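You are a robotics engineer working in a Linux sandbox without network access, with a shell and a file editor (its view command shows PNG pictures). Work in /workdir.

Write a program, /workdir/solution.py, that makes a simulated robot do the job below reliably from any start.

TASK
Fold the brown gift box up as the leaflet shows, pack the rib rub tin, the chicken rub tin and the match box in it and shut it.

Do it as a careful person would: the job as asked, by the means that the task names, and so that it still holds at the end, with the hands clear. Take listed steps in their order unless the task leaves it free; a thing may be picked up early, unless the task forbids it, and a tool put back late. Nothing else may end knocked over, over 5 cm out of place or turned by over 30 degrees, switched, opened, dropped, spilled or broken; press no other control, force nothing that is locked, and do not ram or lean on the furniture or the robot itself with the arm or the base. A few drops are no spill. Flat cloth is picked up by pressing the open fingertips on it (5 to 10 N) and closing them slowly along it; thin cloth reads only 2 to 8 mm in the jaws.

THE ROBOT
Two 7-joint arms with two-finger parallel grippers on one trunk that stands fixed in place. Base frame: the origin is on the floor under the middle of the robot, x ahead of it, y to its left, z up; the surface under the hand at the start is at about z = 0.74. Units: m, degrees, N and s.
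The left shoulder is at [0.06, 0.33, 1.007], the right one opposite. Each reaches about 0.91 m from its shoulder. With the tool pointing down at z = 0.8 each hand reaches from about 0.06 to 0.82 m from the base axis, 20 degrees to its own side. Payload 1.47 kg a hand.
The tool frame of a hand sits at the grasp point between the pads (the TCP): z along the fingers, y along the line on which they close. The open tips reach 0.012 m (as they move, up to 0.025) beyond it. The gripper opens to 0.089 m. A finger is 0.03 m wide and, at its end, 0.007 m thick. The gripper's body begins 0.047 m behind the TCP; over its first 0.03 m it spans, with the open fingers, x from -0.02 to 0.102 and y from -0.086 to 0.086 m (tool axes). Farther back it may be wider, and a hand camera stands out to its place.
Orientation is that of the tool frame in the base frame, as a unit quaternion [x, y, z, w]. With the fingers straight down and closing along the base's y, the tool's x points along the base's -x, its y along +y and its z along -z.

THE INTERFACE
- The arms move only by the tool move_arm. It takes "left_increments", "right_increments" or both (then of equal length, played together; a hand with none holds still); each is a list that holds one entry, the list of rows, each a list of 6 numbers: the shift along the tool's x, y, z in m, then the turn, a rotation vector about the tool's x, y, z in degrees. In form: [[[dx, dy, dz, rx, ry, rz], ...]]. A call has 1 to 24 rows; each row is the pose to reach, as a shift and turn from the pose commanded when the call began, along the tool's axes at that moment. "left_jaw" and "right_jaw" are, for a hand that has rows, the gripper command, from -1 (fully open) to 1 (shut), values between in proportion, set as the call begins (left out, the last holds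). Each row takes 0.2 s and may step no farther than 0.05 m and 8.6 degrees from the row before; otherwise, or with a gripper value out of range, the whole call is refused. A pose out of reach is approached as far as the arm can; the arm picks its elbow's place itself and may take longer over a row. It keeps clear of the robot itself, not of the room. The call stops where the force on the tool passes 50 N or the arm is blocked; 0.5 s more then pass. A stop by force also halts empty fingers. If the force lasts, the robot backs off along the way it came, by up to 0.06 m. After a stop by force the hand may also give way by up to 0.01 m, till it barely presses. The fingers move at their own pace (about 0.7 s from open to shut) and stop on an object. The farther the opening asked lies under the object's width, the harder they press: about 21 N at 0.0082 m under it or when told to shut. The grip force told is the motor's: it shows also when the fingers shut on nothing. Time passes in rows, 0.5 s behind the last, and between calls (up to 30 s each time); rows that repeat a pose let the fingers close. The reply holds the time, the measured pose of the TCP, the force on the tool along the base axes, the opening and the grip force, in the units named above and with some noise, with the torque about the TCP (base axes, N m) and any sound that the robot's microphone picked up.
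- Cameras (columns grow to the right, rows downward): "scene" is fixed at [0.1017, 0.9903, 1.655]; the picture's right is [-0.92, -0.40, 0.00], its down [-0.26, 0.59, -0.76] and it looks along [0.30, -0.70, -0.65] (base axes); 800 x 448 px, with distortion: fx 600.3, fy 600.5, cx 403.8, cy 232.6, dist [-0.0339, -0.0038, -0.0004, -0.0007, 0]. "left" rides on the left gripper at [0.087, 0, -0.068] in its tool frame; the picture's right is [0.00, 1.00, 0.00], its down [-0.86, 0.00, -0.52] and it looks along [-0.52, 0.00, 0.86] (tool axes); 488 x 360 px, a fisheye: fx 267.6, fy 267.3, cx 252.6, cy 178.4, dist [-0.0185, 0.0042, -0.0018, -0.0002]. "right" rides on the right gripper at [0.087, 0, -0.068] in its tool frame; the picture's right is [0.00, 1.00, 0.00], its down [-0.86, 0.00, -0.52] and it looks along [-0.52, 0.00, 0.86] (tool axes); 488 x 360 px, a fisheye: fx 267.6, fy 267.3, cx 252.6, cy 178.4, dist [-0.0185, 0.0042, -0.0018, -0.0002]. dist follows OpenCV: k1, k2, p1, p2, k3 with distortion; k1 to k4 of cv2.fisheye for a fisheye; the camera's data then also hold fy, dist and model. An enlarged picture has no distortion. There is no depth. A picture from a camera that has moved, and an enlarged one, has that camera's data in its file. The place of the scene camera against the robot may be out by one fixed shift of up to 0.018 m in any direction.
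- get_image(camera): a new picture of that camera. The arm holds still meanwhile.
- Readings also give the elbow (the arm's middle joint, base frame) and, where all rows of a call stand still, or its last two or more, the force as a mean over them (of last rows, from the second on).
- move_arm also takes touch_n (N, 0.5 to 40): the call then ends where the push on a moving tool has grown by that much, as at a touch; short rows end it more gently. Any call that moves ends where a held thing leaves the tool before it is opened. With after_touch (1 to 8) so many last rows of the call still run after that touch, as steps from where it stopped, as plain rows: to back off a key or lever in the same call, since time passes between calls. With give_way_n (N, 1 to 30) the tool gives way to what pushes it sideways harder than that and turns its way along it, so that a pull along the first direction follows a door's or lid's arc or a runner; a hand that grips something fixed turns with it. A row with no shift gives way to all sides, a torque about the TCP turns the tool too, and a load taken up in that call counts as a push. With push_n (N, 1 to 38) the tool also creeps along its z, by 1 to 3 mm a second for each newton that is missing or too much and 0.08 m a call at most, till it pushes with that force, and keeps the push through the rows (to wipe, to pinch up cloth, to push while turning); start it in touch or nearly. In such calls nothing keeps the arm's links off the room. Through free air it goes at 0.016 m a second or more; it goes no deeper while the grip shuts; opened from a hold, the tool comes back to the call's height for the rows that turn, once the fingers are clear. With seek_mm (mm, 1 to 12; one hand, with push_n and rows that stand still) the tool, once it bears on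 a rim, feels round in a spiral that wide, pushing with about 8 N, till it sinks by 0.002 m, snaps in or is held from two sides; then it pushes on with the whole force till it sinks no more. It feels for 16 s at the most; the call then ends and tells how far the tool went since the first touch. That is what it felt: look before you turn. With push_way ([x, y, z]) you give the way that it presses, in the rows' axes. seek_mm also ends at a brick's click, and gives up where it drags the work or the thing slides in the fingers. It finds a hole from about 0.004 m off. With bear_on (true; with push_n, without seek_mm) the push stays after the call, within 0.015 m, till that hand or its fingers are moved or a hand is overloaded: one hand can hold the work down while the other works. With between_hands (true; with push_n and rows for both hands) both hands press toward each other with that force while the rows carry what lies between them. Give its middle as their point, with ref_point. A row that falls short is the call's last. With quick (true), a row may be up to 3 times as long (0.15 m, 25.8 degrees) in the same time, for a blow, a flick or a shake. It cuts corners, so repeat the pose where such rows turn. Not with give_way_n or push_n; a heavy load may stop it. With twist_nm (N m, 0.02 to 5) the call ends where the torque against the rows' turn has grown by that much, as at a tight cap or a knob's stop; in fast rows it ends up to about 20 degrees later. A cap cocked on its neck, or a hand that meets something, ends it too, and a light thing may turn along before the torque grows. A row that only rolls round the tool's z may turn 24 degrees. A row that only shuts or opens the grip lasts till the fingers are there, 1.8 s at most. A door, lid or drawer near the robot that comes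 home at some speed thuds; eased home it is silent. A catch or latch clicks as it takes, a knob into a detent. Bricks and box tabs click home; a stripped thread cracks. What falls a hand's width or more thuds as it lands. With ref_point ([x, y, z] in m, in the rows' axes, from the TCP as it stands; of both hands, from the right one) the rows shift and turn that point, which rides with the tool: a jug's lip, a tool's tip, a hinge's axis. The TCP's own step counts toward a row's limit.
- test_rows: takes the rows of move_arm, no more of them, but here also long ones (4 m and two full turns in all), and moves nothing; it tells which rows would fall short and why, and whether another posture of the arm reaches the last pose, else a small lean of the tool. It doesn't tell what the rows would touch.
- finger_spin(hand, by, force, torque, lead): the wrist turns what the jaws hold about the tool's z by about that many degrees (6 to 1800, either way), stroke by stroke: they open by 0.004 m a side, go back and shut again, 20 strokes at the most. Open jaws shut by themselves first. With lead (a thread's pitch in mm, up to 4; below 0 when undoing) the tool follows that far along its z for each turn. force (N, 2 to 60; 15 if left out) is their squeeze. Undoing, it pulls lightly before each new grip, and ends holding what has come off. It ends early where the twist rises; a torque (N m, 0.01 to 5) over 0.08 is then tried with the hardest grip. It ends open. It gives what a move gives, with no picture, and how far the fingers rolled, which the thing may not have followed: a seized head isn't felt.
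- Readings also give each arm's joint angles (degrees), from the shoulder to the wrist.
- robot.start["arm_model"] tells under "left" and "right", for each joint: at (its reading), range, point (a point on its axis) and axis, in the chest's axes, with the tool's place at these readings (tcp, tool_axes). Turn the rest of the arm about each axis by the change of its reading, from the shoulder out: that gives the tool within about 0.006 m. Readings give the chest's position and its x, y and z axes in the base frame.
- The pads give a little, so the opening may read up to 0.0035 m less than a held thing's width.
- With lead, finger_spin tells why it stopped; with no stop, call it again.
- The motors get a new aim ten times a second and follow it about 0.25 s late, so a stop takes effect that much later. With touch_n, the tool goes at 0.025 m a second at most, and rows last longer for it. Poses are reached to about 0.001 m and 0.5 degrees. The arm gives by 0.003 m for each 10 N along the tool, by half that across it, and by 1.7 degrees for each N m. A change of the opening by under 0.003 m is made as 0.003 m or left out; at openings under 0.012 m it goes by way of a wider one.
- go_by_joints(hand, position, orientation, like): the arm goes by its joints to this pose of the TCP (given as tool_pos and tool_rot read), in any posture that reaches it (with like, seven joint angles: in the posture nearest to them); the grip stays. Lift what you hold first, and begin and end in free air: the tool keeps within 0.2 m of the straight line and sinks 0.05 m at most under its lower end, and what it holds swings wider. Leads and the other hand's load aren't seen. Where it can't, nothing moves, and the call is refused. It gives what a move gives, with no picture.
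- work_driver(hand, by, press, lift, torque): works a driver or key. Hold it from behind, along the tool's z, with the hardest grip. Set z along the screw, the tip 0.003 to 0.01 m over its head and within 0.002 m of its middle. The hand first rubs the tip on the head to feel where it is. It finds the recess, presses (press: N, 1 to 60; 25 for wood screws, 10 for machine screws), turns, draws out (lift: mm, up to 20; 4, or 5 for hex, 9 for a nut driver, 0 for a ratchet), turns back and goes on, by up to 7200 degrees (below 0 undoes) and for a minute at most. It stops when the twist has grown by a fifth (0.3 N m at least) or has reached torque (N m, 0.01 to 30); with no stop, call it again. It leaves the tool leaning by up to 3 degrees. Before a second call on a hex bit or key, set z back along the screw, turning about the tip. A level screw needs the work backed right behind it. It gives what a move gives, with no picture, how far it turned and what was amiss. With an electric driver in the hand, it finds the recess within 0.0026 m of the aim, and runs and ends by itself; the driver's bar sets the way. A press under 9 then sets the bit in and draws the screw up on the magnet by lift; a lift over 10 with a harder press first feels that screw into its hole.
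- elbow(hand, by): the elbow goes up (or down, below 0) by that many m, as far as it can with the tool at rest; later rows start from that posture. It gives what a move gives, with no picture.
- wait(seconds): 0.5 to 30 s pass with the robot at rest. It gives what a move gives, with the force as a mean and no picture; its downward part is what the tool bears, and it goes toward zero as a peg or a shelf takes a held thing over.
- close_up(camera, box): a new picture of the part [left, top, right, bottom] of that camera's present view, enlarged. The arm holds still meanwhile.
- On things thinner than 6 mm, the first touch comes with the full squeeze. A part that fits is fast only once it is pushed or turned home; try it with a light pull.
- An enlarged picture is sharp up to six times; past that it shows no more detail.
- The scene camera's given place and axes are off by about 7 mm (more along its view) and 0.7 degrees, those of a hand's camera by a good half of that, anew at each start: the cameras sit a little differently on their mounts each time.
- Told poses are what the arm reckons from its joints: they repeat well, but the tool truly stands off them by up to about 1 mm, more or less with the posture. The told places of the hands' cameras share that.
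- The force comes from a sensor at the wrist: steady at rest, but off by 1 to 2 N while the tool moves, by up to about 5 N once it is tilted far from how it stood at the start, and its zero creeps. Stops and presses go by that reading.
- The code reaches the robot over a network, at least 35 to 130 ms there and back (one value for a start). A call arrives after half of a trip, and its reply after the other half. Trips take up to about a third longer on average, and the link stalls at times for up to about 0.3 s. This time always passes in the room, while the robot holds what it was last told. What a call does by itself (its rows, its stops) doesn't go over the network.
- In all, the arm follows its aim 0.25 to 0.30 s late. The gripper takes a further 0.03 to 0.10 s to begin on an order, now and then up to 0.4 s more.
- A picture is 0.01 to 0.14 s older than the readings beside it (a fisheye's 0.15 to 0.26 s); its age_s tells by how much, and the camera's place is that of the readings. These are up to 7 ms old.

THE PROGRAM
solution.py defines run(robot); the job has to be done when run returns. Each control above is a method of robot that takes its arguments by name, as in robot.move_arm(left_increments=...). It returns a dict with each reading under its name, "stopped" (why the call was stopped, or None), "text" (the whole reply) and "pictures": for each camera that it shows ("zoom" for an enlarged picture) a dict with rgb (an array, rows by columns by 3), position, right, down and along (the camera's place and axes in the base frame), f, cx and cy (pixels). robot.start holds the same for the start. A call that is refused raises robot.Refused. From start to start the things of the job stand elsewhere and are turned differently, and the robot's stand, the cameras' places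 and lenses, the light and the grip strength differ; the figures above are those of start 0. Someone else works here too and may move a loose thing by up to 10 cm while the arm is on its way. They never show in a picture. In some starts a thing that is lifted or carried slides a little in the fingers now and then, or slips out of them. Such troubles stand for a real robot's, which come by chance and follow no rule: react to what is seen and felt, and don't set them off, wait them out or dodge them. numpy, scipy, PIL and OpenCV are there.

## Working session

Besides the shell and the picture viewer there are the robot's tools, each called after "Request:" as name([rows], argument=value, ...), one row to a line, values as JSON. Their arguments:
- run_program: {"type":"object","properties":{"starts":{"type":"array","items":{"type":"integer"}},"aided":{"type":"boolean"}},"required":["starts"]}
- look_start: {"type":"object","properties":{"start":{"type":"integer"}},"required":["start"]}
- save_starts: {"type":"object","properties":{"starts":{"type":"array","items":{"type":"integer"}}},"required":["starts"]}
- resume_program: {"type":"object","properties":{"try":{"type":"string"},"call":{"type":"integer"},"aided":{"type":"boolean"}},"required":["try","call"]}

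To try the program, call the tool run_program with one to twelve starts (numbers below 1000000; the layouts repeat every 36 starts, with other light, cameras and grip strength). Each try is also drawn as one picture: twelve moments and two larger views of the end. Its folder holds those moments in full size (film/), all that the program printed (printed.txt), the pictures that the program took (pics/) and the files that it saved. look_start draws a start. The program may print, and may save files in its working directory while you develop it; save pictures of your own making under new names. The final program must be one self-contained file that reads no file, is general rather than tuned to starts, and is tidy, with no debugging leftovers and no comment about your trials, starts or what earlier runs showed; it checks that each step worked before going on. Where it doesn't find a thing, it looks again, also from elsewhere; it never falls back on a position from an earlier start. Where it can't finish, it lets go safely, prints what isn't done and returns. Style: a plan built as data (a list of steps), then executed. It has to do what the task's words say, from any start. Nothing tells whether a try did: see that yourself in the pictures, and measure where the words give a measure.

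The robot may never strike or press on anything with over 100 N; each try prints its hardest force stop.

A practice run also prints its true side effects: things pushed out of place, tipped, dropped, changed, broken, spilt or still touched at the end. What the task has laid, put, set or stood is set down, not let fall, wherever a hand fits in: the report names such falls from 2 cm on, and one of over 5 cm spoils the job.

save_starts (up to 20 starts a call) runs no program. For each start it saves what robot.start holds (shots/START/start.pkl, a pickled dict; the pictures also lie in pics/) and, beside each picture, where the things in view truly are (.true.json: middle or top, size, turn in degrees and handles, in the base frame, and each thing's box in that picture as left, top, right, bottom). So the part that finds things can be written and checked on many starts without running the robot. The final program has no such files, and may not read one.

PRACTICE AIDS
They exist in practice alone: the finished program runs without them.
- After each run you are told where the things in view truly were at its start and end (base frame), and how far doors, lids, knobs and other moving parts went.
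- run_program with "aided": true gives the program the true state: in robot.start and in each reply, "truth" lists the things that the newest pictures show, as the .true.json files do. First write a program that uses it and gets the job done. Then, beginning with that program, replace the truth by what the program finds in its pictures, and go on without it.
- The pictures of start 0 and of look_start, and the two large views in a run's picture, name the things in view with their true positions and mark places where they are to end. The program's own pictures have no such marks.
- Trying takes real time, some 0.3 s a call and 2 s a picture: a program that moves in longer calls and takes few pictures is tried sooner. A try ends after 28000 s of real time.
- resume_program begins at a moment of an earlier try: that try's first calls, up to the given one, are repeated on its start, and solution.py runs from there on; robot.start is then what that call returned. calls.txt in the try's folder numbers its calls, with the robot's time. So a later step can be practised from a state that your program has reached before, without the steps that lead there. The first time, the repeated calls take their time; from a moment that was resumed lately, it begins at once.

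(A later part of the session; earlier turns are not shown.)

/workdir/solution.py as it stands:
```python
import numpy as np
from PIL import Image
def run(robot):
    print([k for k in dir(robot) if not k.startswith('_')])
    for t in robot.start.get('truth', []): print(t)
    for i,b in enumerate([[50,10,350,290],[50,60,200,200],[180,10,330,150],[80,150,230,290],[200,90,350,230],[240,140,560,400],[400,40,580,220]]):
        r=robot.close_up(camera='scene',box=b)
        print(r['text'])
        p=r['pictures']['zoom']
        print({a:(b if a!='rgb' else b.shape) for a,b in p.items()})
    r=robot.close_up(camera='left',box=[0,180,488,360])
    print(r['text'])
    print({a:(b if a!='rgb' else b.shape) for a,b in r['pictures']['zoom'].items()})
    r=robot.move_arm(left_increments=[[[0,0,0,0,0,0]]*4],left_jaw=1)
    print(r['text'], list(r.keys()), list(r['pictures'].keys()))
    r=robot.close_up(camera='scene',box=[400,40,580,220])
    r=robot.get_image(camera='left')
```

View /tmp/a.png

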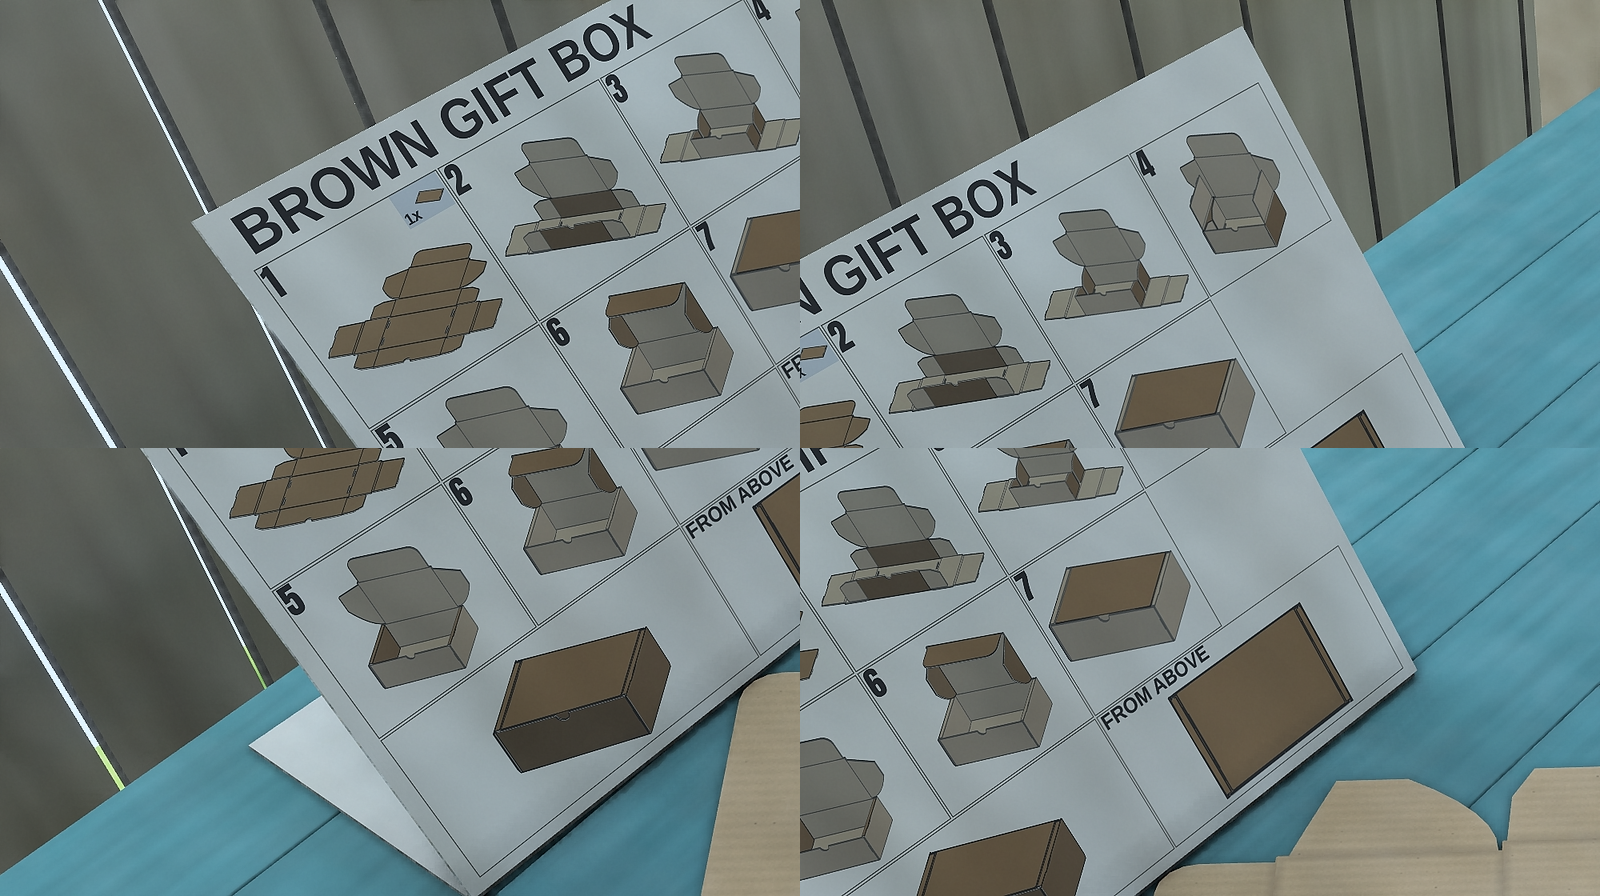

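View /tmp/b.png

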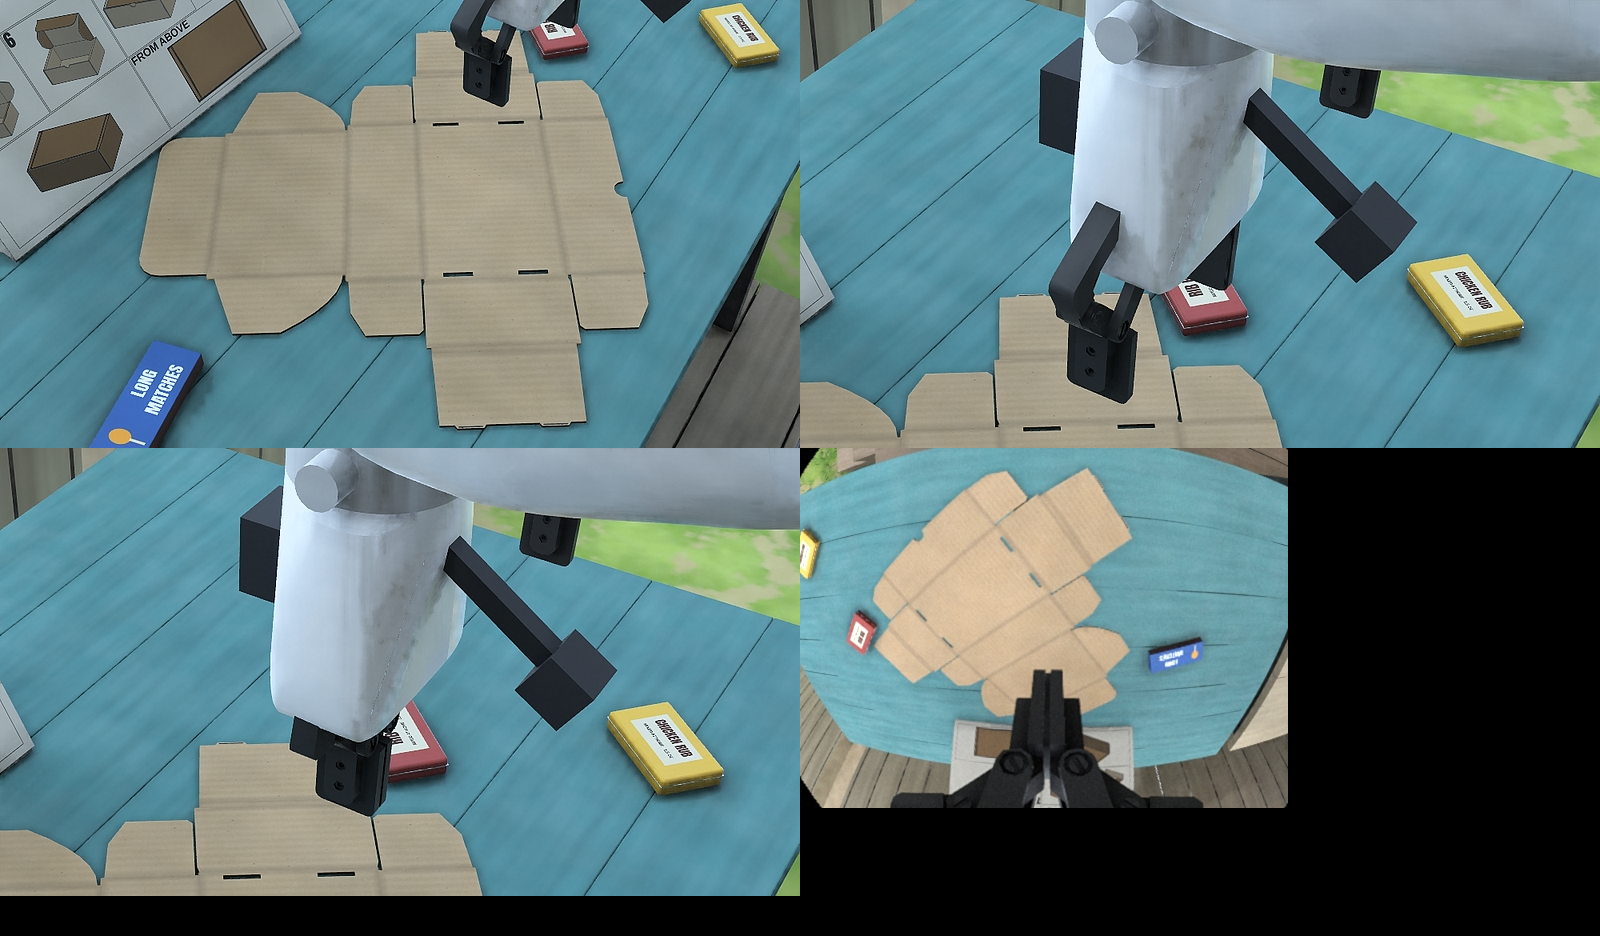

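```bash
mkdir -p /workdir/dev; cd /workdir; cat > dev/geo.py <<'EOF'
import json,pickle,numpy as np,collections
def truth(s):
    T={}
    for c in ['scene','left','right']:
        for t in json.load(open(f'/workdir/shots/{s}/pics/000_{c}.true.json'))['things']: T[t['name']]=t
    return T
if __name__=='__main__':
    acc=collections.defaultdict(list)
    for s in range(36):
        T=truth(s)
        b=T['brown gift box']; c=np.array(b['centre']); a=np.radians(b['yaw'])
        R=np.array([[np.cos(a),np.sin(a),0],[-np.sin(a),np.cos(a),0],[0,0,1]])
        for n,t in T.items():
            if n.startswith('brown gift box '):
                for k in ['centre','pivot','top']:
                    if k in t: acc[n[15:],k].append(R@(np.array(t[k])-c))
                if 'handles' in t: acc[n[15:],'handle'].append(R@(np.array(t['handles'][0])-c))
                if 'axis' in t: acc[n[15:],'axis'].append(R@(np.array(t['axis']))/1000)
    for k in sorted(acc): print(k,len(acc[k]),np.round(np.mean(acc[k],0)*1000,1),np.round(np.std(acc[k],0)*1000,1))
EOF
python3 dev/geo.py
cat > dev/rect.py <<'EOF'
import json,numpy as np,cv2
def proj(cam,P):
    P=np.asarray(P,float)
    d=P-np.array(cam['position'])
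    x=d@np.array(cam['right']);y=d@np.array(cam['down']);z=d@np.array(cam['along'])
    f=cam['f'];fy=cam.get('fy',f)
    m=cam.get('model')
    if m=='fisheye':
        r=np.hypot(x,y)+1e-12;th=np.arctan2(r,z);k=cam['dist'];t2=th*th
        td=th*(1+t2*(k[0]+t2*(k[1]+t2*(k[2]+t2*k[3]))))
        a=x/r*td;b=y/r*td
    else:
        a=x/z;b=y/z
        if m=='radial':
            k1,k2,p1,p2,k3=cam['dist'];r2=a*a+b*b;g=1+r2*(k1+r2*(k2+r2*k3))
            a,b=a*g+2*p1*a*b+p2*(r2+2*a*a),b*g+p1*(r2+2*b*b)+2*p2*a*b
    return np.stack([f*a+cam['cx'],fy*b+cam['cy']],-1)
def load(p):
    cam=json.load(open(p+'.json'));cam['rgb']=cv2.imread(p+'.png')[...,::-1];return cam
def rectify(cam,c,yaw,x0,x1,y0,y1,res,z):
    a=np.radians(yaw);u=np.array([np.cos(a),np.sin(a),0]);v=np.array([-np.sin(a),np.cos(a),0])
    X,Y=np.meshgrid(np.arange(x0,x1,res),np.arange(y1,y0,-res))
    P=np.array([c[0],c[1],z])+X[...,None]*u+Y[...,None]*v
    q=proj(cam,P).astype(np.float32)
    return cv2.remap(np.ascontiguousarray(cam['rgb']),q[...,0],q[...,1],cv2.INTER_CUBIC)
EOF
cd dev; python3 -c "
from rect import *
cam=load('../runs/003_start4/pics/006_zoom')
im=rectify(cam,[0.516,0.047],-54.7,-0.28,0.28,-0.17,0.36,0.0004,0.743)
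cv2.imwrite('/tmp/a.png',im[...,::-1])
"
```

```text
('back wall', 'axis') 28 [ 1. -0.  0.] [0. 0. 0.]
('back wall', 'centre') 28 [1.000e-01 1.032e+02 0.000e+00] [0.7 0.5 0. ]
('back wall', 'pivot') 28 [ 0.1 66.6  0. ] [0.6 0.4 0. ]
('front wall', 'axis') 26 [-1. -0.  0.] [0. 0. 0.]
('front wall', 'centre') 26 [  -0.  -102.7    0. ] [0.8 0.4 0. ]
('front wall', 'pivot') 26 [ -0.  -66.3   0. ] [0.6 0.3 0. ]
('inside', 'top') 36 [0.  4.1 2. ] [0.4 0.4 0. ]
('left back ear', 'axis') 28 [-0.  1.  0.] [0. 0. 0.]
('left back ear', 'centre') 28 [-135.   101.8    0. ] [0.7 0.8 0. ]
('left back ear', 'handle') 28 [-159.4   97.9    0. ] [0.6 0.8 0. ]
('left back ear', 'pivot') 28 [-104.9  103.7    0. ] [0.7 0.7 0. ]
('left front ear', 'axis') 30 [-0.  1.  0.] [0. 0. 0.]
('left front ear', 'centre') 30 [-135.  -101.7    0. ] [0.7 0.7 0. ]
('left front ear', 'handle') 30 [-159.4  -97.7    0. ] [0.6 0.9 0. ]
('left front ear', 'pivot') 30 [-104.7 -103.7    0. ] [0.7 0.7 0. ]
('left inner wall', 'axis') 28 [-0.  1.  0.] [0. 0. 0.]
('left inner wall', 'centre') 28 [-224.1    0.     0. ] [0.4 1.2 0. ]
('left inner wall', 'handle') 28 [-252.3   -0.     0. ] [0.3 1.4 0. ]
('left inner wall', 'pivot') 28 [-188.    0.    0.] [0.4 1.  0. ]
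('left lid wing', 'axis') 18 [0. 1. 0.] [0. 0. 0.]
('left lid wing', 'centre') 18 [-124.4  205.3    0. ] [1.3 0.6 0. ]
('left lid wing', 'handle') 18 [-152.9  218.9    0. ] [1.2 0.8 0. ]
('left lid wing', 'pivot') 18 [-96.9 203.    0. ] [1.2 0.5 0. ]
('left outer wall', 'axis') 34 [-0.  1.  0.] [0. 0. 0.]
('left outer wall', 'centre') 34 [-1.449e+02  1.000e-01  0.000e+00] [0.4 0.8 0. ]
('left outer wall', 'pivot') 34 [-1.082e+02  1.000e-01  0.000e+00] [0.3 0.7 0. ]
('left wall top', 'axis') 32 [0. 1. 0.] [0. 0. 0.]
('left wall top', 'centre') 32 [-1.848e+02  1.000e-01  0.000e+00] [0.5 1.1 0. ]
('left wall top', 'pivot') 32 [-1.812e+02  1.000e-01  0.000e+00] [0.4 1.  0. ]
('lid', 'axis') 14 [1. 0. 0.] [0. 0. 0.]
('lid', 'centre') 14 [-1.000e-01  2.047e+02  0.000e+00] [1.  0.4 0. ]
('lid', 'pivot') 14 [ -0.  139.7   0. ] [0.7 0.4 0. ]
('right back ear', 'axis') 23 [-0. -1.  0.] [0. 0. 0.]
('right back ear', 'centre') 23 [135.2 101.6   0. ] [0.4 0.7 0. ]
('right back ear', 'handle') 23 [159.5  97.8   0. ] [0.6 0.8 0. ]
('right back ear', 'pivot') 23 [104.8 103.8   0. ] [0.6 0.6 0. ]
('right front ear', 'axis') 25 [-0. -1.  0.] [0. 0. 0.]
('right front ear', 'centre') 25 [ 134.9 -101.8    0. ] [0.7 1.  0. ]
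('right front ear', 'handle') 25 [159.3 -97.8   0. ] [0.8 1.1 0. ]
('right front ear', 'pivot') 25 [ 104.8 -103.8    0. ] [0.8 0.7 0. ]
('right inner wall', 'axis') 28 [-0. -1.  0.] [0. 0. 0.]
('right inner wall', 'centre') 28 [224.1  -0.    0. ] [0.4 1.2 0. ]
('right inner wall', 'handle') 28 [252.5  -0.    0. ] [0.4 1.5 0. ]
('right inner wall', 'pivot') 28 [188.1   0.    0. ] [0.5 1.  0. ]
('right lid wing', 'axis') 17 [-0. -1.  0.] [0. 0. 0.]
('right lid wing', 'centre') 17 [124.5 205.    0. ] [1.1 0.6 0. ]
('right lid wing', 'handle') 17 [153.  218.5   0. ] [1.1 0.7 0. ]
('right lid wing', 'pivot') 17 [ 97.1 202.7   0. ] [1.  0.6 0. ]
('right outer wall', 'axis') 29 [-0. -1.  0.] [0. 0. 0.]
('right outer wall', 'centre') 29 [ 1.45e+02 -1.00e-01  0.00e+00] [0.4 0.9 0. ]
('right outer wall', 'pivot') 29 [1.083e+02 1.000e-01 0.000e+00] [0.4 0.7 0. ]
('right wall top', 'axis') 30 [-0. -1.  0.] [0. 0. 0.]
('right wall top', 'centre') 30 [ 1.849e+02 -1.000e-01  0.000e+00] [0.4 1.  0. ]
('right wall top', 'pivot') 30 [181.3  -0.    0. ] [0.4 1.1 0. ]
('tuck flap', 'axis') 6 [1. 0. 0.] [0. 0. 0.]
('tuck flap', 'centre') 6 [ -0.5 302.2   0. ] [1.4 0.5 0. ]
('tuck flap', 'handle') 6 [ -0.5 327.5   0. ] [1.4 0.5 0. ]
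('tuck flap', 'pivot') 6 [ -0.5 269.    0. ] [1.2 0.4 0. ]
```

View /tmp/a.png

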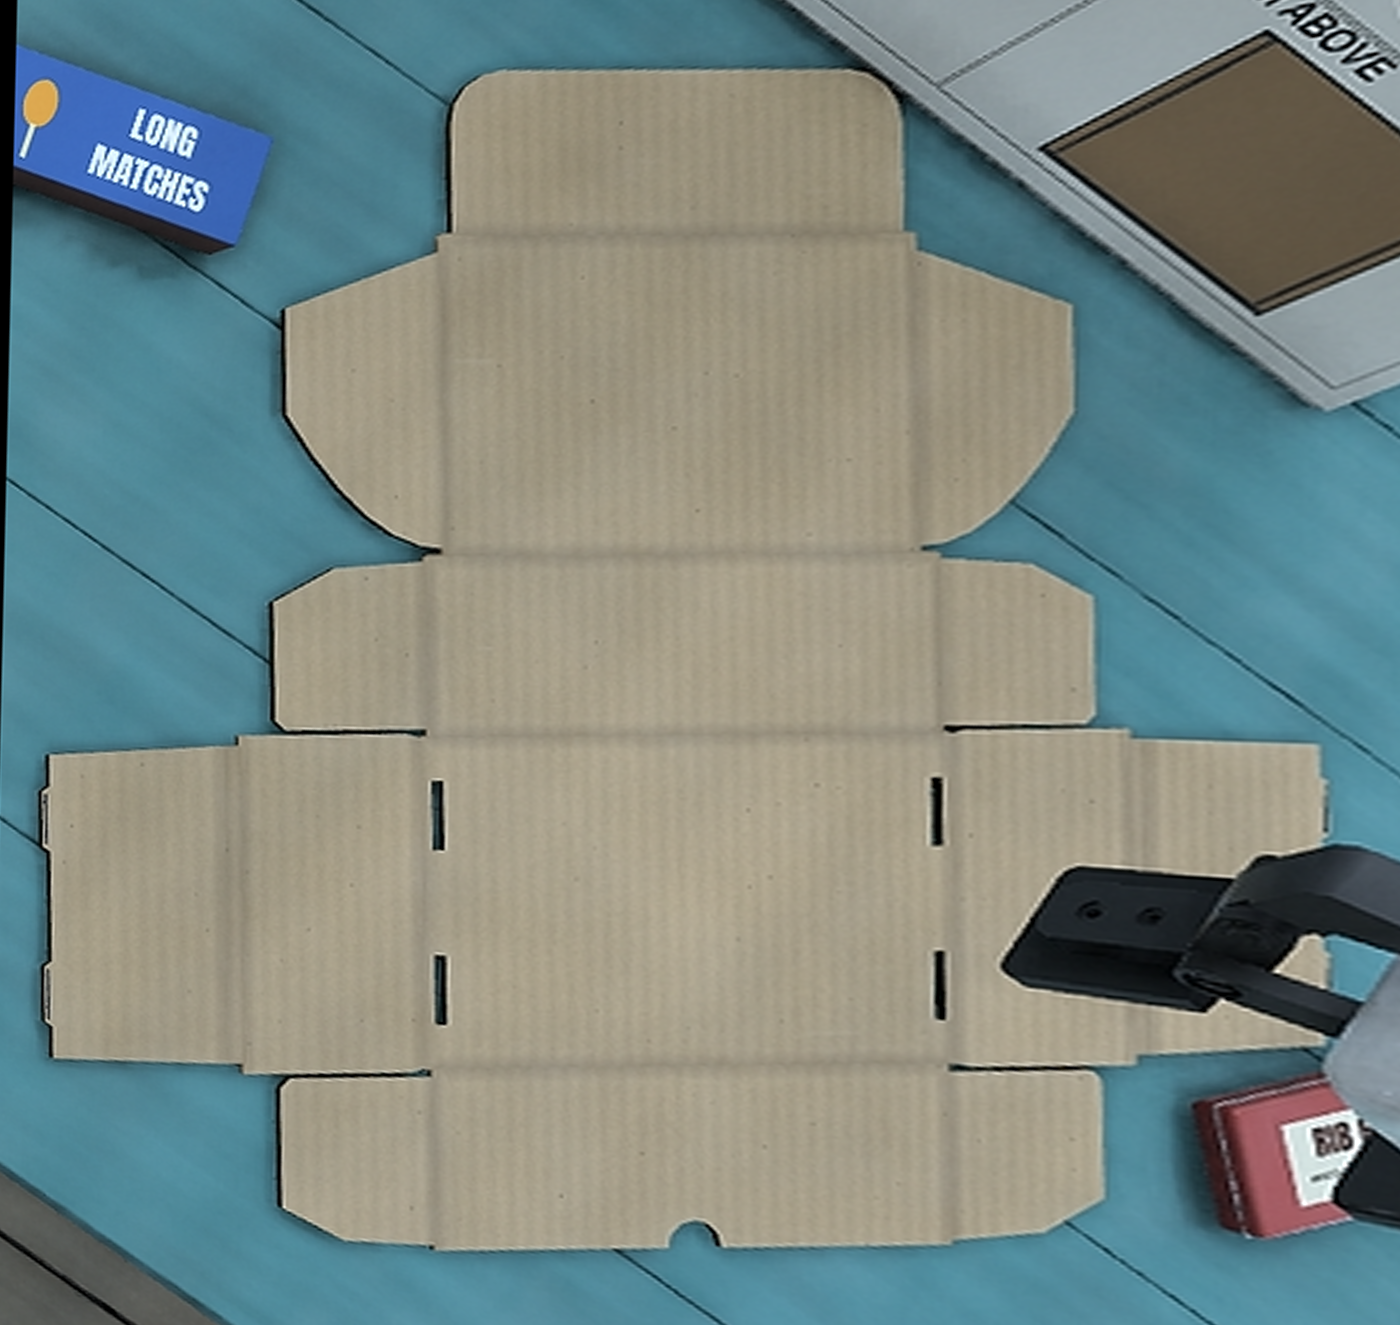

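```bash
cd /workdir; cat > dev/lib0.py <<'EOF'
import numpy as np, cv2
from scipy.spatial.transform import Rotation as Rot, Slerp
np.set_printoptions(precision=4, suppress=True, linewidth=200)
UP=np.array([0,0,1.0])
def unit(v):
    v=np.asarray(v,float); return v/np.linalg.norm(v)
def rz(a): return Rot.from_euler('z',a,degrees=True).as_matrix()
def rot(axis,a): return Rot.from_rotvec(unit(axis)*np.radians(a)).as_matrix()
def frame(z,x):
    z=unit(z); x=np.asarray(x,float); x=unit(x-z*(x@z)); return np.column_stack([x,np.cross(z,x),z])
def tipz(opening):
    s=np.clip((opening/2+0.026003-0.035)/0.055,-1,1)
    return 0.059098+0.055*np.sqrt(1-s*s)+0.061-0.150
def jaw(opening): return float(np.clip(1-2*opening/0.0889,-1,1))
class Rig:
    def __init__(s,robot):
        s.robot=robot; s.r=robot.start; s.cmd={h:s.meas(h) for h in ('left','right')}; s.verbose=True; s.tr={}
        s.note(s.r)
    def note(s,r):
        for t in r.get('truth',[]) or []: s.tr[t['name'].replace('brown gift box ','')]=t
        s.now=[t['name'].replace('brown gift box ','') for t in r.get('truth',[]) or []]
    def meas(s,h): return np.array(s.r[h+'_tool_pos']),Rot.from_quat(s.r[h+'_tool_rot']).as_matrix()
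    def force(s,h): return np.array(s.r.get(h+'_mean force',s.r[h+'_contact_force']))
    def sync(s,h):
        p,R=s.meas(h); f=R.T@s.force(h)
        s.cmd[h]=(p-R@(f*np.array([1.5e-4,1.5e-4,3e-4])),R)
    def rows(s,h,poses):
        p0,R0=s.cmd[h]
        return [[[float(v) for v in np.r_[R0.T@(p-p0),Rot.from_matrix(R0.T@R).as_rotvec(degrees=True)]] for p,R in poses]]
    def dense(s,ways,step,turn):
        n=max(len(w) for w in ways.values()); out={h:[] for h in ways}; last={h:s.cmd[h] for h in ways}
        for i in range(n):
            nxt={h:w[min(i,len(w)-1)] for h,w in ways.items()}
            k=1
            for h in ways:
                k=max(k,int(np.ceil(np.linalg.norm(nxt[h][0]-last[h][0])/step-1e-6)),int(np.ceil(np.degrees(Rot.from_matrix(last[h][1].T@nxt[h][1]).magnitude())/turn-1e-6)))
            for h in ways:
                rv=Rot.from_matrix(last[h][1].T@nxt[h][1]).as_rotvec()
                for j in range(1,k+1):
                    out[h].append((last[h][0]+(nxt[h][0]-last[h][0])*j/k,last[h][1]@Rot.from_rotvec(rv*j/k).as_matrix()))
            last=nxt
        return out
    def move(s,left=None,right=None,step=0.04,turn=8,jaws={},tag='',**kw):
        ways={h:w for h,w in (('left',left),('right',right)) if w}
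        d=s.dense(ways,step,turn); n=len(next(iter(d.values())))
        way=kw.pop('push_way',None)
        for i in range(0,n,24):
            a=dict(kw)
            for h in d:
                a[h+'_increments']=s.rows(h,d[h][i:i+24])
                if h in jaws and i==0: a[h+'_jaw']=jaw(jaws[h])
                if way is not None: a['push_way']=[float(v) for v in s.cmd[h][1].T@unit(way)]
            s.r=s.robot.move_arm(**a); s.note(s.r)
            for h in d:
                s.cmd[h]=d[h][i:i+24][-1]
                want=s.cmd[h]
                if s.r['stopped'] or 'push_n' in kw or 'give_way_n' in kw: s.sync(h)
                if s.verbose:
                    p,R=s.meas(h)
                    print(f"[{tag}] t={s.r['time']} {h[0]} p={p} err={np.round((p-want[0])*1000,1)} rot={np.degrees(Rot.from_matrix(want[1].T@R).magnitude()):.1f} F={s.force(h)} o={s.r[h+'_opening']} q={np.round(s.r[h+'_joint angles']).astype(int)} {s.r['stopped'] or ''}")
            extra=[l for l in s.r['text'].split('\n') if not l.startswith(('left_','right_','time','chest','left joints','right joints'))]
            if extra and s.verbose: print('   >>',extra)
            if s.r['stopped']: break
        return s.r
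    def pic(s,cam='scene'):
        r=s.robot.get_image(camera=cam); s.note(r); return r['pictures'][cam]
    def zoom(s,box,cam='scene'):
        r=s.robot.close_up(camera=cam,box=[int(v) for v in box]); s.note(r); return r['pictures']['zoom']
    def angles(s,tag=''):
        b=s.tr['brown gift box']
        print('ANG',tag,b['centre'],b['yaw'],b['tilt'],{n:t['now'] for n,t in sorted(s.tr.items()) if 'now' in t and n in s.now and abs(t['now'])>0.5})
class Box:
    def __init__(s,c,yaw,z=0.74):
        s.c=np.array([c[0],c[1],z]); s.yaw=yaw; s.R=rz(yaw)
    def P(s,x,y,z): return s.c+s.R@np.array([x,y,z])/1000
    def V(s,x,y,z): return s.R@np.array([x,y,z],float)
def tip(p,R,opening=0.0,off=(0,0,0)):
    return (np.asarray(p)-R@(np.array([0,0,tipz(opening)])+np.array(off)/1000),R)
EOF
cat > dev/e1.py <<'EOF'
def run(robot):
    g=Rig(robot); t=g.tr['brown gift box']; B=Box(t['centre'],t['yaw'])
    Z=[200,130,560,350]
    # hands: closed; left camera to +Y(left) 
    RL=frame(B.V(0.35,-0.15,-1),B.V(-1,0,0))
    RR=frame(B.V(0,0,-1),B.V(1,0,0))
    d=lambda az: frame([0,0,-1],[np.cos(np.radians(az)),np.sin(np.radians(az)),0])
    pl=g.cmd['left'][0]; pr=g.cmd['right'][0]
    g.move(left=[(pl,d(270)),(pl,d(360)),(pl,d(80))],right=[(pr,d(90)),(pr,d(0)),(pr,d(-90))],jaws={'left':0,'right':0},tag='turn')
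    g.move(left=[tip(B.P(-60,30,40),RL)],tag='over')
    g.move(left=[tip(B.P(-60,30,-5),RL)],touch_n=3,tag='touch')
    print(robot.__class__, g.r['text'])
    g.move(left=[g.cmd['left']]*4,push_n=15,bear_on=True,tag='hold')
    g.angles('held')
    g.move(right=[tip(B.P(60,-160,40),RR)],tag='over')
    g.move(right=[tip(B.P(60,-160,-5),RR)],touch_n=2,tag='touch')
    z0=g.meas('right')[0][2]
    p=g.cmd['right'][0].copy(); p[2]=z0+0.0005
    g.move(right=[(p,RR)]*2,tag='up')
    g.zoom(Z)
    g.move(right=[(p+B.V(0,0.025,0),RR)],touch_n=3,tag='edge')
    g.angles('edge')
    p0=g.cmd['right'][0]
    arc=lambda a:(p0+B.V(0,0.073*(1-np.cos(np.radians(a))),0.073*np.sin(np.radians(a))),RR)
    last=0
    for a1 in (10,25,45):
        p0=g.cmd['right'][0]-(arc(last)[0]-p0)
        g.move(right=[arc(a) for a in np.linspace(last,a1,6)[1:]],push_n=4,push_way=B.V(0,1,0),tag=f'arc{a1}')
        g.angles(a1); last=a1
    g.zoom(Z); g.angles('zoom')
    for y in (-90,-72):
        g.move(right=[tip(B.P(60,y-8,50),RR)]*3,step=0.01,tag='push'); g.angles(y)
    g.zoom(Z); g.angles('zoom')
    g.move(right=[tip(B.P(60,-160,50),RR)],step=0.02,tag='back'); g.angles('back')
    for k in range(3):
        g.r=robot.wait(seconds=5); g.note(g.r); g.angles('wait')
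    g.zoom(Z); g.angles('zoom')
EOF
cat dev/lib0.py dev/e1.py > solution.py
```

```text
(no output)
```

Request:
run_program(starts=[12], aided=true)

```text
start 12: the program ran to its end; ended at 49 s after 22 calls; force stops 1, the hardest at 50 N; side effects: rub box is still touched; picture: runs/004_start12/film.png
truly, at the start (base frame, m): brown gift box middle [0.487, -0.042, 0.741], turned -94.0 degrees; rib rub tin middle [0.479, -0.463, 0.748], turned 100.0 degrees; brown gift box inside top [0.491, -0.043, 0.743], turned -94.0 degrees; chicken rub tin middle [0.592, -0.363, 0.748], turned 80.0 degrees; match box middle [0.486, 0.392, 0.748], turned 79.0 degrees; brown gift box left outer wall middle [0.498, 0.102, 0.741], turned to 0.0 degrees (shut 90.0, open 0.0); brown gift box left front ear middle [0.396, 0.1, 0.741], turned to -0.0 degrees (shut 90.0, open 0.0); brown gift box left wall top middle [0.501, 0.142, 0.741], turned to 0.0 degrees (shut 90.0, open 0.0); brown gift box left inner wall middle [0.504, 0.181, 0.741], turned to 0.0 degrees (shut 90.0, open 0.0); brown gift box left back ear middle [0.599, 0.084, 0.741], turned to 0.0 degrees (shut 90.0, open 0.0); brown gift box front wall middle [0.384, -0.034, 0.741], turned to 0.0 degrees (shut 90.0, open 0.0); brown gift box back wall middle [0.59, -0.05, 0.741], turned to -0.0 degrees (shut 90.0, open 0.0); brown gift box right inner wall middle [0.47, -0.266, 0.741], turned to 0.0 degrees (shut 90.0, open 0.0); brown gift box right front ear middle [0.375, -0.169, 0.741], turned to -0.0 degrees (shut 90.0, open 0.0); brown gift box left lid wing middle [0.701, 0.066, 0.741], turned to 0.0 degrees (shut 90.0, open 0.0); brown gift box right wall top middle [0.473,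 -0.227, 0.741], turned to 0.0 degrees (shut 90.0, open 0.0)
truly, at the end (base frame, m): brown gift box middle [0.489, -0.044, 0.741], turned -94.0 degrees; rib rub tin middle [0.479, -0.463, 0.748], turned 100.0 degrees; brown gift box inside top [0.493, -0.044, 0.743], turned -94.0 degrees; chicken rub tin middle [0.592, -0.363, 0.748], turned 80.0 degrees; match box middle [0.486, 0.392, 0.748], turned 79.0 degrees; brown gift box left outer wall middle [0.5, 0.101, 0.741], turned to 0.0 degrees (shut 90.0, open 0.0); brown gift box left back ear middle [0.6, 0.083, 0.742], turned to 0.0 degrees (shut 90.0, open 0.0); brown gift box back wall middle [0.591, -0.052, 0.741], turned to 0.0 degrees (shut 90.0, open 0.0); brown gift box front wall middle [0.386, -0.036, 0.741], turned to 0.0 degrees (shut 90.0, open 0.0); brown gift box right front ear middle [0.377, -0.171, 0.742], turned to 0.0 degrees (shut 90.0, open 0.0); brown gift box left wall top middle [0.503, 0.141, 0.741], turned to -0.0 degrees (shut 90.0, open 0.0); brown gift box left front ear middle [0.398, 0.099, 0.741], turned to 0.0 degrees (shut 90.0, open 0.0); brown gift box left inner wall middle [0.506, 0.18, 0.741], turned to 0.0 degrees (shut 90.0, open 0.0); brown gift box left lid wing middle [0.703, 0.065, 0.742], turned to 0.0 degrees (shut 90.0, open 0.0); brown gift box lid middle [0.692, -0.06, 0.741], turned to -0.0 degrees (shut 90.0, open 0.0); brown gift box right outer wall middle [0.477, -0.188, 0.741], turned to -0.0 degrees (shut 90.0, open 0.0)
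truly, parts that move: brown gift box left outer wall turns from 90 (shut) to 0 (open) degrees: 0 at the start, 0 to 0 on the way, 0 at the end; brown gift box left front ear turns from 90 (shut) to 0 (open) degrees: -0 at the start, -0 to -0 on the way, 0 at the end; brown gift box left wall top turns from 90 (shut) to 0 (open) degrees: 0 at the start, 0 to 0 on the way, -0 at the end; brown gift box left inner wall turns from 90 (shut) to 0 (open) degrees: 0 at the start, 0 to 0 on the way, 0 at the end; brown gift box left back ear turns from 90 (shut) to 0 (open) degrees: 0 at the start, 0 to 0 on the way, 0 at the end; brown gift box front wall turns from 90 (shut) to 0 (open) degrees: 0 at the start, 0 to 0 on the way, 0 at the end; brown gift box back wall turns from 90 (shut) to 0 (open) degrees: -0 at the start, -0 to -0 on the way, 0 at the end; brown gift box right inner wall turns from 90 (shut) to 0 (open) degrees: 0 at the start, 0 to 0 on the way, 0 at the end
ops so far: 1, the hardest at 50 N', 'stopped in row 2 (right hand): the force on the tool passed its limit at 50 N (the readings are from after the stop); the commanded pose is now the measured one']
[up] t=20.6 r p=[ 0.3235 -0.0896  0.7652] err=[-0.2 -0.2  0.3] rot=0.2 F=[-0.1  0.2 -0.1] o=0.0 q=[ 13   5  29 152  -6  24 140] 
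   >> ['stops so far: 1, the hardest at 50 N']
[edge] t=22.4 r p=[ 0.3372 -0.0917  0.7656] err=[-11.4  -0.6   0.7] rot=0.2 F=[0.  0.1 0.5] o=0.0 q=[ 12   6  28 150  -7  24 140] stopped in row 1 (right hand): the force on the tool changed by as much as was asked; the commanded pose now lies on the row's line, as far along as the tool got
   >> ['stops so far: 1, the hardest at 50 N', "stopped in row 1 (right hand): the force on the tool changed by as much as was asked; the commanded pose now lies on the row's line, as far along as the tool got"]
ANG edge [0.488, -0.044, 0.742] -94.0 0 {}
[arc10] t=24.0 r p=[ 0.3473 -0.0913  0.7784] err=[9.  0.5 0.3] rot=0.2 F=[0.2 0.  0.2] o=0.0 q=[ 11   5  28 149  -5  27 137] 
   >> ['stops so far: 1, the hardest at 50 N']
ANG 10 [0.489, -0.044, 0.741] -94.0 0 {}
[arc25] t=25.7 r p=[ 0.3618 -0.0927  0.7956] err=[ 8.8 -1.  -0.9] rot=0.4 F=[ 0.2 -0.1  0.1] o=0.0 q=[ 11   3  27 147  -3  30 135] 
   >> ['stops so far: 1, the hardest at 50 N']
ANG 25 [0.489, -0.044, 0.741] -94.0 0 {}
[arc45] t=27.4 r p=[ 0.3843 -0.0944  0.8169] err=[ 8.  -0.7  0.6] rot=0.1 F=[-0.1  0.   0.3] o=0.0 q=[  9   2  26 142  -2  36 131] 
   >> ['stops so far: 1, the hardest at 50 N']
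ANG 45 [0.489, -0.044, 0.741] -94.0 0 {}
ANG zoom [0.489, -0.044, 0.741] -94.0 0 {}
[push] t=28.8 r p=[ 0.3844 -0.0946  0.8144] err=[-0.7  0.4  0. ] rot=0.1 F=[ 0.16 -0.05  0.18] o=0.0 q=[  9   3  26 142  -2  35 131] 
   >> ['stops so far: 1, the hardest at 50 N']
ANG -90 [0.489, -0.044, 0.741] -94.0 0 {}
[push] t=30.2 r p=[ 0.4027 -0.0962  0.8138] err=[-0.3  0.1 -0.6] rot=0.1 F=[ 0.21  0.09 -0.14] o=0.0 q=[  9   5  25 140  -4  36 131] 
   >> ['stops so far: 1, the hardest at 50 N']
ANG -72 [0.489, -0.044, 0.741] -94.0 0 {}
ANG zoom [0.489, -0.044, 0.741] -94.0 0 {}
[back] t=31.9 r p=[ 0.3228 -0.0906  0.8144] err=[-0.4  0.1  0. ] rot=0.0 F=[0.1 0.1 0.5] o=0.0 q=[ 13  -6  30 152   5  34 132] 
   >> ['stops so far: 1, the hardest at 50 N']
ANG back [0.489, -0.044, 0.741] -94.0 0 {}
ANG wait [0.489, -0.044, 0.741] -94.0 0 {}
ANG wait [0.489, -0.044, 0.741] -94.0 0 {}
ANG wait [0.489, -0.044, 0.741] -94.0 0 {}
ANG zoom [0.489, -0.044, 0.741] -94.0 0 {}
```

```bash
cd /workdir; d=$(ls -d runs/* | tail -1); cat $d/printed.txt
```

```text
[turn] t=5.4 l p=[0.4517 0.1    0.9774] err=[-0.2  0.6  0. ] rot=0.3 F=[ 0.1 -0.5 -0.7] o=0.0 q=[ 21  -3   9 119   1  64  30] 
[turn] t=5.4 r p=[ 0.3761 -0.2696  1.0705] err=[ 0.3 -0.2  0.2] rot=0.3 F=[ 0.2 -0.1 -0.2] o=0.0 q=[ 27 -31 -12 128  -6  83  17] 
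[turn] t=8.5 l p=[0.4514 0.0997 0.9774] err=[-0.5  0.3  0. ] rot=0.3 F=[ 0.3 -0.6 -0.5] o=0.0 q=[ 19  -4  11 119   1  64 110] 
[turn] t=8.5 r p=[ 0.3762 -0.2693  1.0705] err=[0.4 0.1 0.2] rot=0.2 F=[ 0.  -0.3  0. ] o=0.0 q=[  7 -31   3 128   2  82  99] 
[over] t=10.5 l p=[0.5248 0.024  0.8024] err=[-0.3  0.5 -0.4] rot=0.3 F=[-0.2 -0.3 -0.2] o=0.0 q=[ 15  30  13 107  20  46 100] 
[touch] t=12.8 l p=[0.5255 0.0239 0.7711] err=[ 0.4  0.4 13.3] rot=0.2 F=[-0.1 -0.5  1.1] o=0.0 q=[ 16  34  13 108  21  42  98] stopped in row 2 (left hand): the force on the tool changed by as much as was asked; the commanded pose now lies on the row's line, as far along as the tool got
   >> ["stopped in row 2 (left hand): the force on the tool changed by as much as was asked; the commanded pose now lies on the row's line, as far along as the tool got"]
<class '__main__.Robot'> time: 12.8
left_tool_pos: [0.5255, 0.0239, 0.7711]
left_tool_rot: [0.71, 0.681, -0.171, 0.058]
left_contact_force: [-0.1, -0.5, 1.1]
left_torque: [0.07, -0.06, 0.02]
left_opening: 0.0
left_grip_force: 20.6
left_joint angles: [15.6, 33.6, 12.8, 107.5, 21.0, 41.8, 98.0]
left_elbow: [0.2539, 0.264, 1.2231]
right_tool_pos: [0.3762, -0.2692, 1.0705]
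right_tool_rot: [0.708, -0.707, -0.001, -0.001]
right_contact_force: [0.0, -0.1, -0.3]
right_torque: [0.0, 0.0, 0.0]
right_opening: 0.0
right_grip_force: 22.6
right_joint angles: [6.9, -30.7, 2.9, 128.2, 1.7, 82.3, 99.0]
right_elbow: [-0.0441, -0.34, 1.286]
left joints allow a turn about the tool's z of: [320.0, -90.0]
chest position: [0.0, -0.0001, 1.007]
chest axes: [[1.0, 0.0, 0.0], [0.0, 1.0, 0.0], [0.0, 0.0, 1.0]]
stopped in row 2 (left hand): the force on the tool changed by as much as was asked; the commanded pose now lies on the row's line, as far along as the tool got
[hold] t=14.3 l p=[0.5262 0.0225 0.7704] err=[ 0.7 -1.4 -0.4] rot=0.5 F=[-2.54  3.77 11.68] o=0.0 q=[ 16  34  12 107  21  41  98] 
ANG held [0.488, -0.044, 0.741] -94.0 0 {}
[over] t=16.8 r p=[ 0.3227 -0.0893  0.8052] err=[-0.5  1.4  0.8] rot=0.5 F=[-0.2 -0.1 -0.1] o=0.0 q=[ 13  -4  30 152   4  32 133] 
[touch] t=19.4 r p=[ 0.3237 -0.0895  0.7644] err=[0.5 1.2 5. ] rot=0.5 F=[ 0.  -0.7  1.4] o=0.0 q=[ 12   5  29 152  -6  24 140] stopped in row 2 (right hand): the force on the tool passed its limit at 50 N (the readings are from after the stop); the commanded pose is now the measured one
   >> ['stops so far: 1, the hardest at 50 N', 'stopped in row 2 (right hand): the force on the tool passed its limit at 50 N (the readings are from after the stop); the commanded pose is now the measured one']
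[up] t=20.6 r p=[ 0.3235 -0.0896  0.7652] err=[-0.2 -0.2  0.3] rot=0.2 F=[-0.1  0.2 -0.1] o=0.0 q=[ 13   5  29 152  -6  24 140] 
   >> ['stops so far: 1, the hardest at 50 N']
[edge] t=22.4 r p=[ 0.3372 -0.0917  0.7656] err=[-11.4  -0.6   0.7] rot=0.2 F=[0.  0.1 0.5] o=0.0 q=[ 12   6  28 150  -7  24 140] stopped in row 1 (right hand): the force on the tool changed by as much as was asked; the commanded pose now lies on the row's line, as far along as the tool got
   >> ['stops so far: 1, the hardest at 50 N', "stopped in row 1 (right hand): the force on the tool changed by as much as was asked; the commanded pose now lies on the row's line, as far along as the tool got"]
ANG edge [0.488, -0.044, 0.742] -94.0 0 {}
[arc10] t=24.0 r p=[ 0.3473 -0.0913  0.7784] err=[9.  0.5 0.3] rot=0.2 F=[0.2 0.  0.2] o=0.0 q=[ 11   5  28 149  -5  27 137] 
   >> ['stops so far: 1, the hardest at 50 N']
ANG 10 [0.489, -0.044, 0.741] -94.0 0 {}
[arc25] t=25.7 r p=[ 0.3618 -0.0927  0.7956] err=[ 8.8 -1.  -0.9] rot=0.4 F=[ 0.2 -0.1  0.1] o=0.0 q=[ 11   3  27 147  -3  30 135] 
   >> ['stops so far: 1, the hardest at 50 N']
ANG 25 [0.489, -0.044, 0.741] -94.0 0 {}
[arc45] t=27.4 r p=[ 0.3843 -0.0944  0.8169] err=[ 8.  -0.7  0.6] rot=0.1 F=[-0.1  0.   0.3] o=0.0 q=[  9   2  26 142  -2  36 131] 
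   >> ['stops so far: 1, the hardest at 50 N']
ANG 45 [0.489, -0.044, 0.741] -94.0 0 {}
ANG zoom [0.489, -0.044, 0.741] -94.0 0 {}
[push] t=28.8 r p=[ 0.3844 -0.0946  0.8144] err=[-0.7  0.4  0. ] rot=0.1 F=[ 0.16 -0.05  0.18] o=0.0 q=[  9   3  26 142  -2  35 131] 
   >> ['stops so far: 1, the hardest at 50 N']
ANG -90 [0.489, -0.044, 0.741] -94.0 0 {}
[push] t=30.2 r p=[ 0.4027 -0.0962  0.8138] err=[-0.3  0.1 -0.6] rot=0.1 F=[ 0.21  0.09 -0.14] o=0.0 q=[  9   5  25 140  -4  36 131] 
   >> ['stops so far: 1, the hardest at 50 N']
ANG -72 [0.489, -0.044, 0.741] -94.0 0 {}
ANG zoom [0.489, -0.044, 0.741] -94.0 0 {}
[back] t=31.9 r p=[ 0.3228 -0.0906  0.8144] err=[-0.4  0.1  0. ] rot=0.0 F=[0.1 0.1 0.5] o=0.0 q=[ 13  -6  30 152   5  34 132] 
   >> ['stops so far: 1, the hardest at 50 N']
ANG back [0.489, -0.044, 0.741] -94.0 0 {}
ANG wait [0.489, -0.044, 0.741] -94.0 0 {}
ANG wait [0.489, -0.044, 0.741] -94.0 0 {}
ANG wait [0.489, -0.044, 0.741] -94.0 0 {}
ANG zoom [0.489, -0.044, 0.741] -94.0 0 {}
```

```bash
cd /workdir; cat > dev/mont.py <<'EOF'
import sys,glob,os
from PIL import Image, ImageDraw
# usage: mont.py run cols width pattern [first last]
run=sys.argv[1]
if run=='last': run=sorted(glob.glob('/workdir/runs/*'))[-1]
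elif not os.path.isdir(run): run=sorted(glob.glob(f'/workdir/runs/{run}*'))[-1]
cols=int(sys.argv[2]);w=int(sys.argv[3])
fs=[]
for pat in sys.argv[4].split(','): fs+=glob.glob(f'{run}/{pat}.png')
fs=sorted(set(fs))
if len(sys.argv)>5: fs=fs[int(sys.argv[5]):(int(sys.argv[6]) if len(sys.argv)>6 else None)]
ims=[Image.open(f).convert('RGB') for f in fs]
ims=[i.resize((w,int(i.height*w/i.width)),Image.LANCZOS) for i in ims]
h=max(i.height for i in ims);rows=(len(ims)+cols-1)//cols
W=Image.new('RGB',(cols*w,rows*h))
for k,(i,f) in enumerate(zip(ims,fs)):
    ImageDraw.Draw(i).text((4,4),os.path.basename(f)[:-4],fill=(255,255,0))
    W.paste(i,((k%cols)*w,(k//cols)*h))
W.save('/tmp/a.png');print(run,len(fs),W.size)
EOF
python3 dev/mont.py last 2 700 'pics/*zoom' 0 2
```

```text
/workdir/runs/004_start12 2 (1400, 392)
```

View /tmp/a.png

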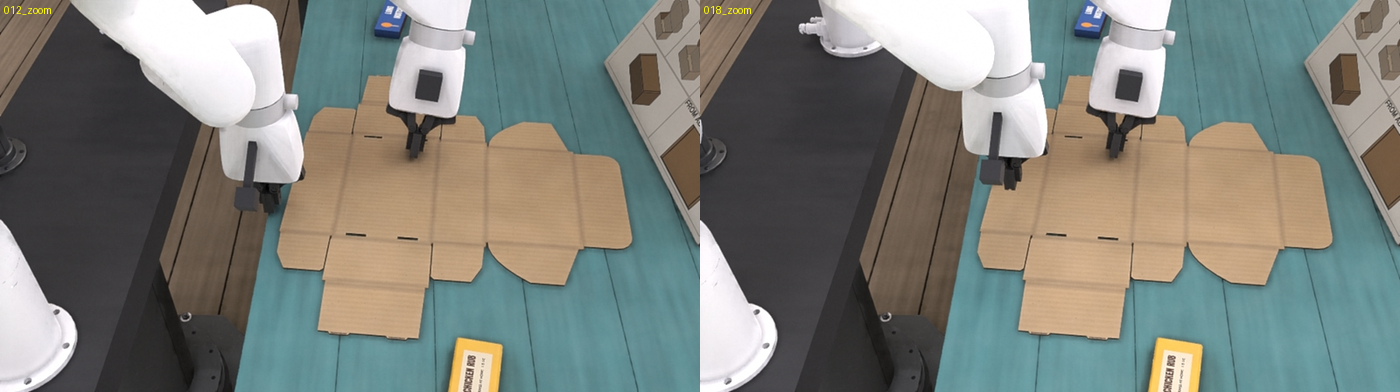

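```bash
cd /workdir; cat runs/004_start12/calls.txt | tr '\n' ';'; python3 - <<'EOF'
import re
s=open('/workdir/dev/lib0.py').read()
s=s.replace("""if not l.startswith(('left_','right_','time','chest','left joints','right joints'))]""","""if not l.startswith(('left_','right_','time','chest','left joints','right joints','stops so','stopped in'))]""")
s=s.replace("{s.r['stopped'] or ''}","{(s.r['stopped'] or '')[:85]}")
open('/workdir/dev/lib0.py','w').write(s)
EOF
cat > dev/e2.py <<'EOF'
def run(robot):
    g=Rig(robot); t=g.tr['brown gift box']; B=Box(t['centre'],t['yaw'])
    Z=[200,130,560,350]
    RR=frame(B.V(0,0,-1),B.V(1,0,0))
    p=g.cmd['right'][0].copy()
    g.move(right=[(p+B.V(0,0.011,0),RR)],step=0.005,tag='near')
    g.move(right=[g.cmd['right']]*5,push_n=5,push_way=B.V(0,1,0),tag='pre')
    g.angles('edge')
    p0=g.cmd['right'][0]
    arc=lambda a:(p0+B.V(0,0.073*(1-np.cos(np.radians(a))),0.073*np.sin(np.radians(a))),RR)
    last=0
    for a1 in (3,10,25,45):
        p0=g.cmd['right'][0]-(arc(last)[0]-p0)
        g.move(right=[arc(a) for a in np.linspace(last,a1,6)[1:]],push_n=5,push_way=B.V(0,1,0),tag=f'arc{a1}')
        g.angles(a1); last=a1
    g.zoom(Z); g.angles('zoom')
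    for y in (-90,-72):
        g.move(right=[tip(B.P(60,y-8,50),RR)]*3,step=0.01,tag='push'); g.angles(y)
    g.zoom(Z); g.angles('zoom')
    g.move(right=[tip(B.P(60,-160,50),RR)],step=0.02,tag='back'); g.angles('back')
    for k in range(2):
        g.r=robot.wait(seconds=5); g.note(g.r); g.angles('wait')
    g.zoom(Z); g.angles('zoom')
EOF
cat dev/lib0.py dev/e2.py > solution.py
```

```text
1 5.4 s move_arm;2 8.5 s move_arm;3 10.5 s move_arm;4 12.8 s move_arm;5 14.3 s move_arm;6 16.8 s move_arm;7 19.4 s move_arm;8 20.6 s move_arm;9 20.8 s close_up;10 22.4 s move_arm;11 24.0 s move_arm;12 25.7 s move_arm;13 27.4 s move_arm;14 27.5 s close_up;15 28.8 s move_arm;16 30.2 s move_arm;17 30.4 s close_up;18 31.9 s move_arm;19 37.5 s wait;20 43.2 s wait;21 48.8 s wait;22 49.0 s close_up;
```

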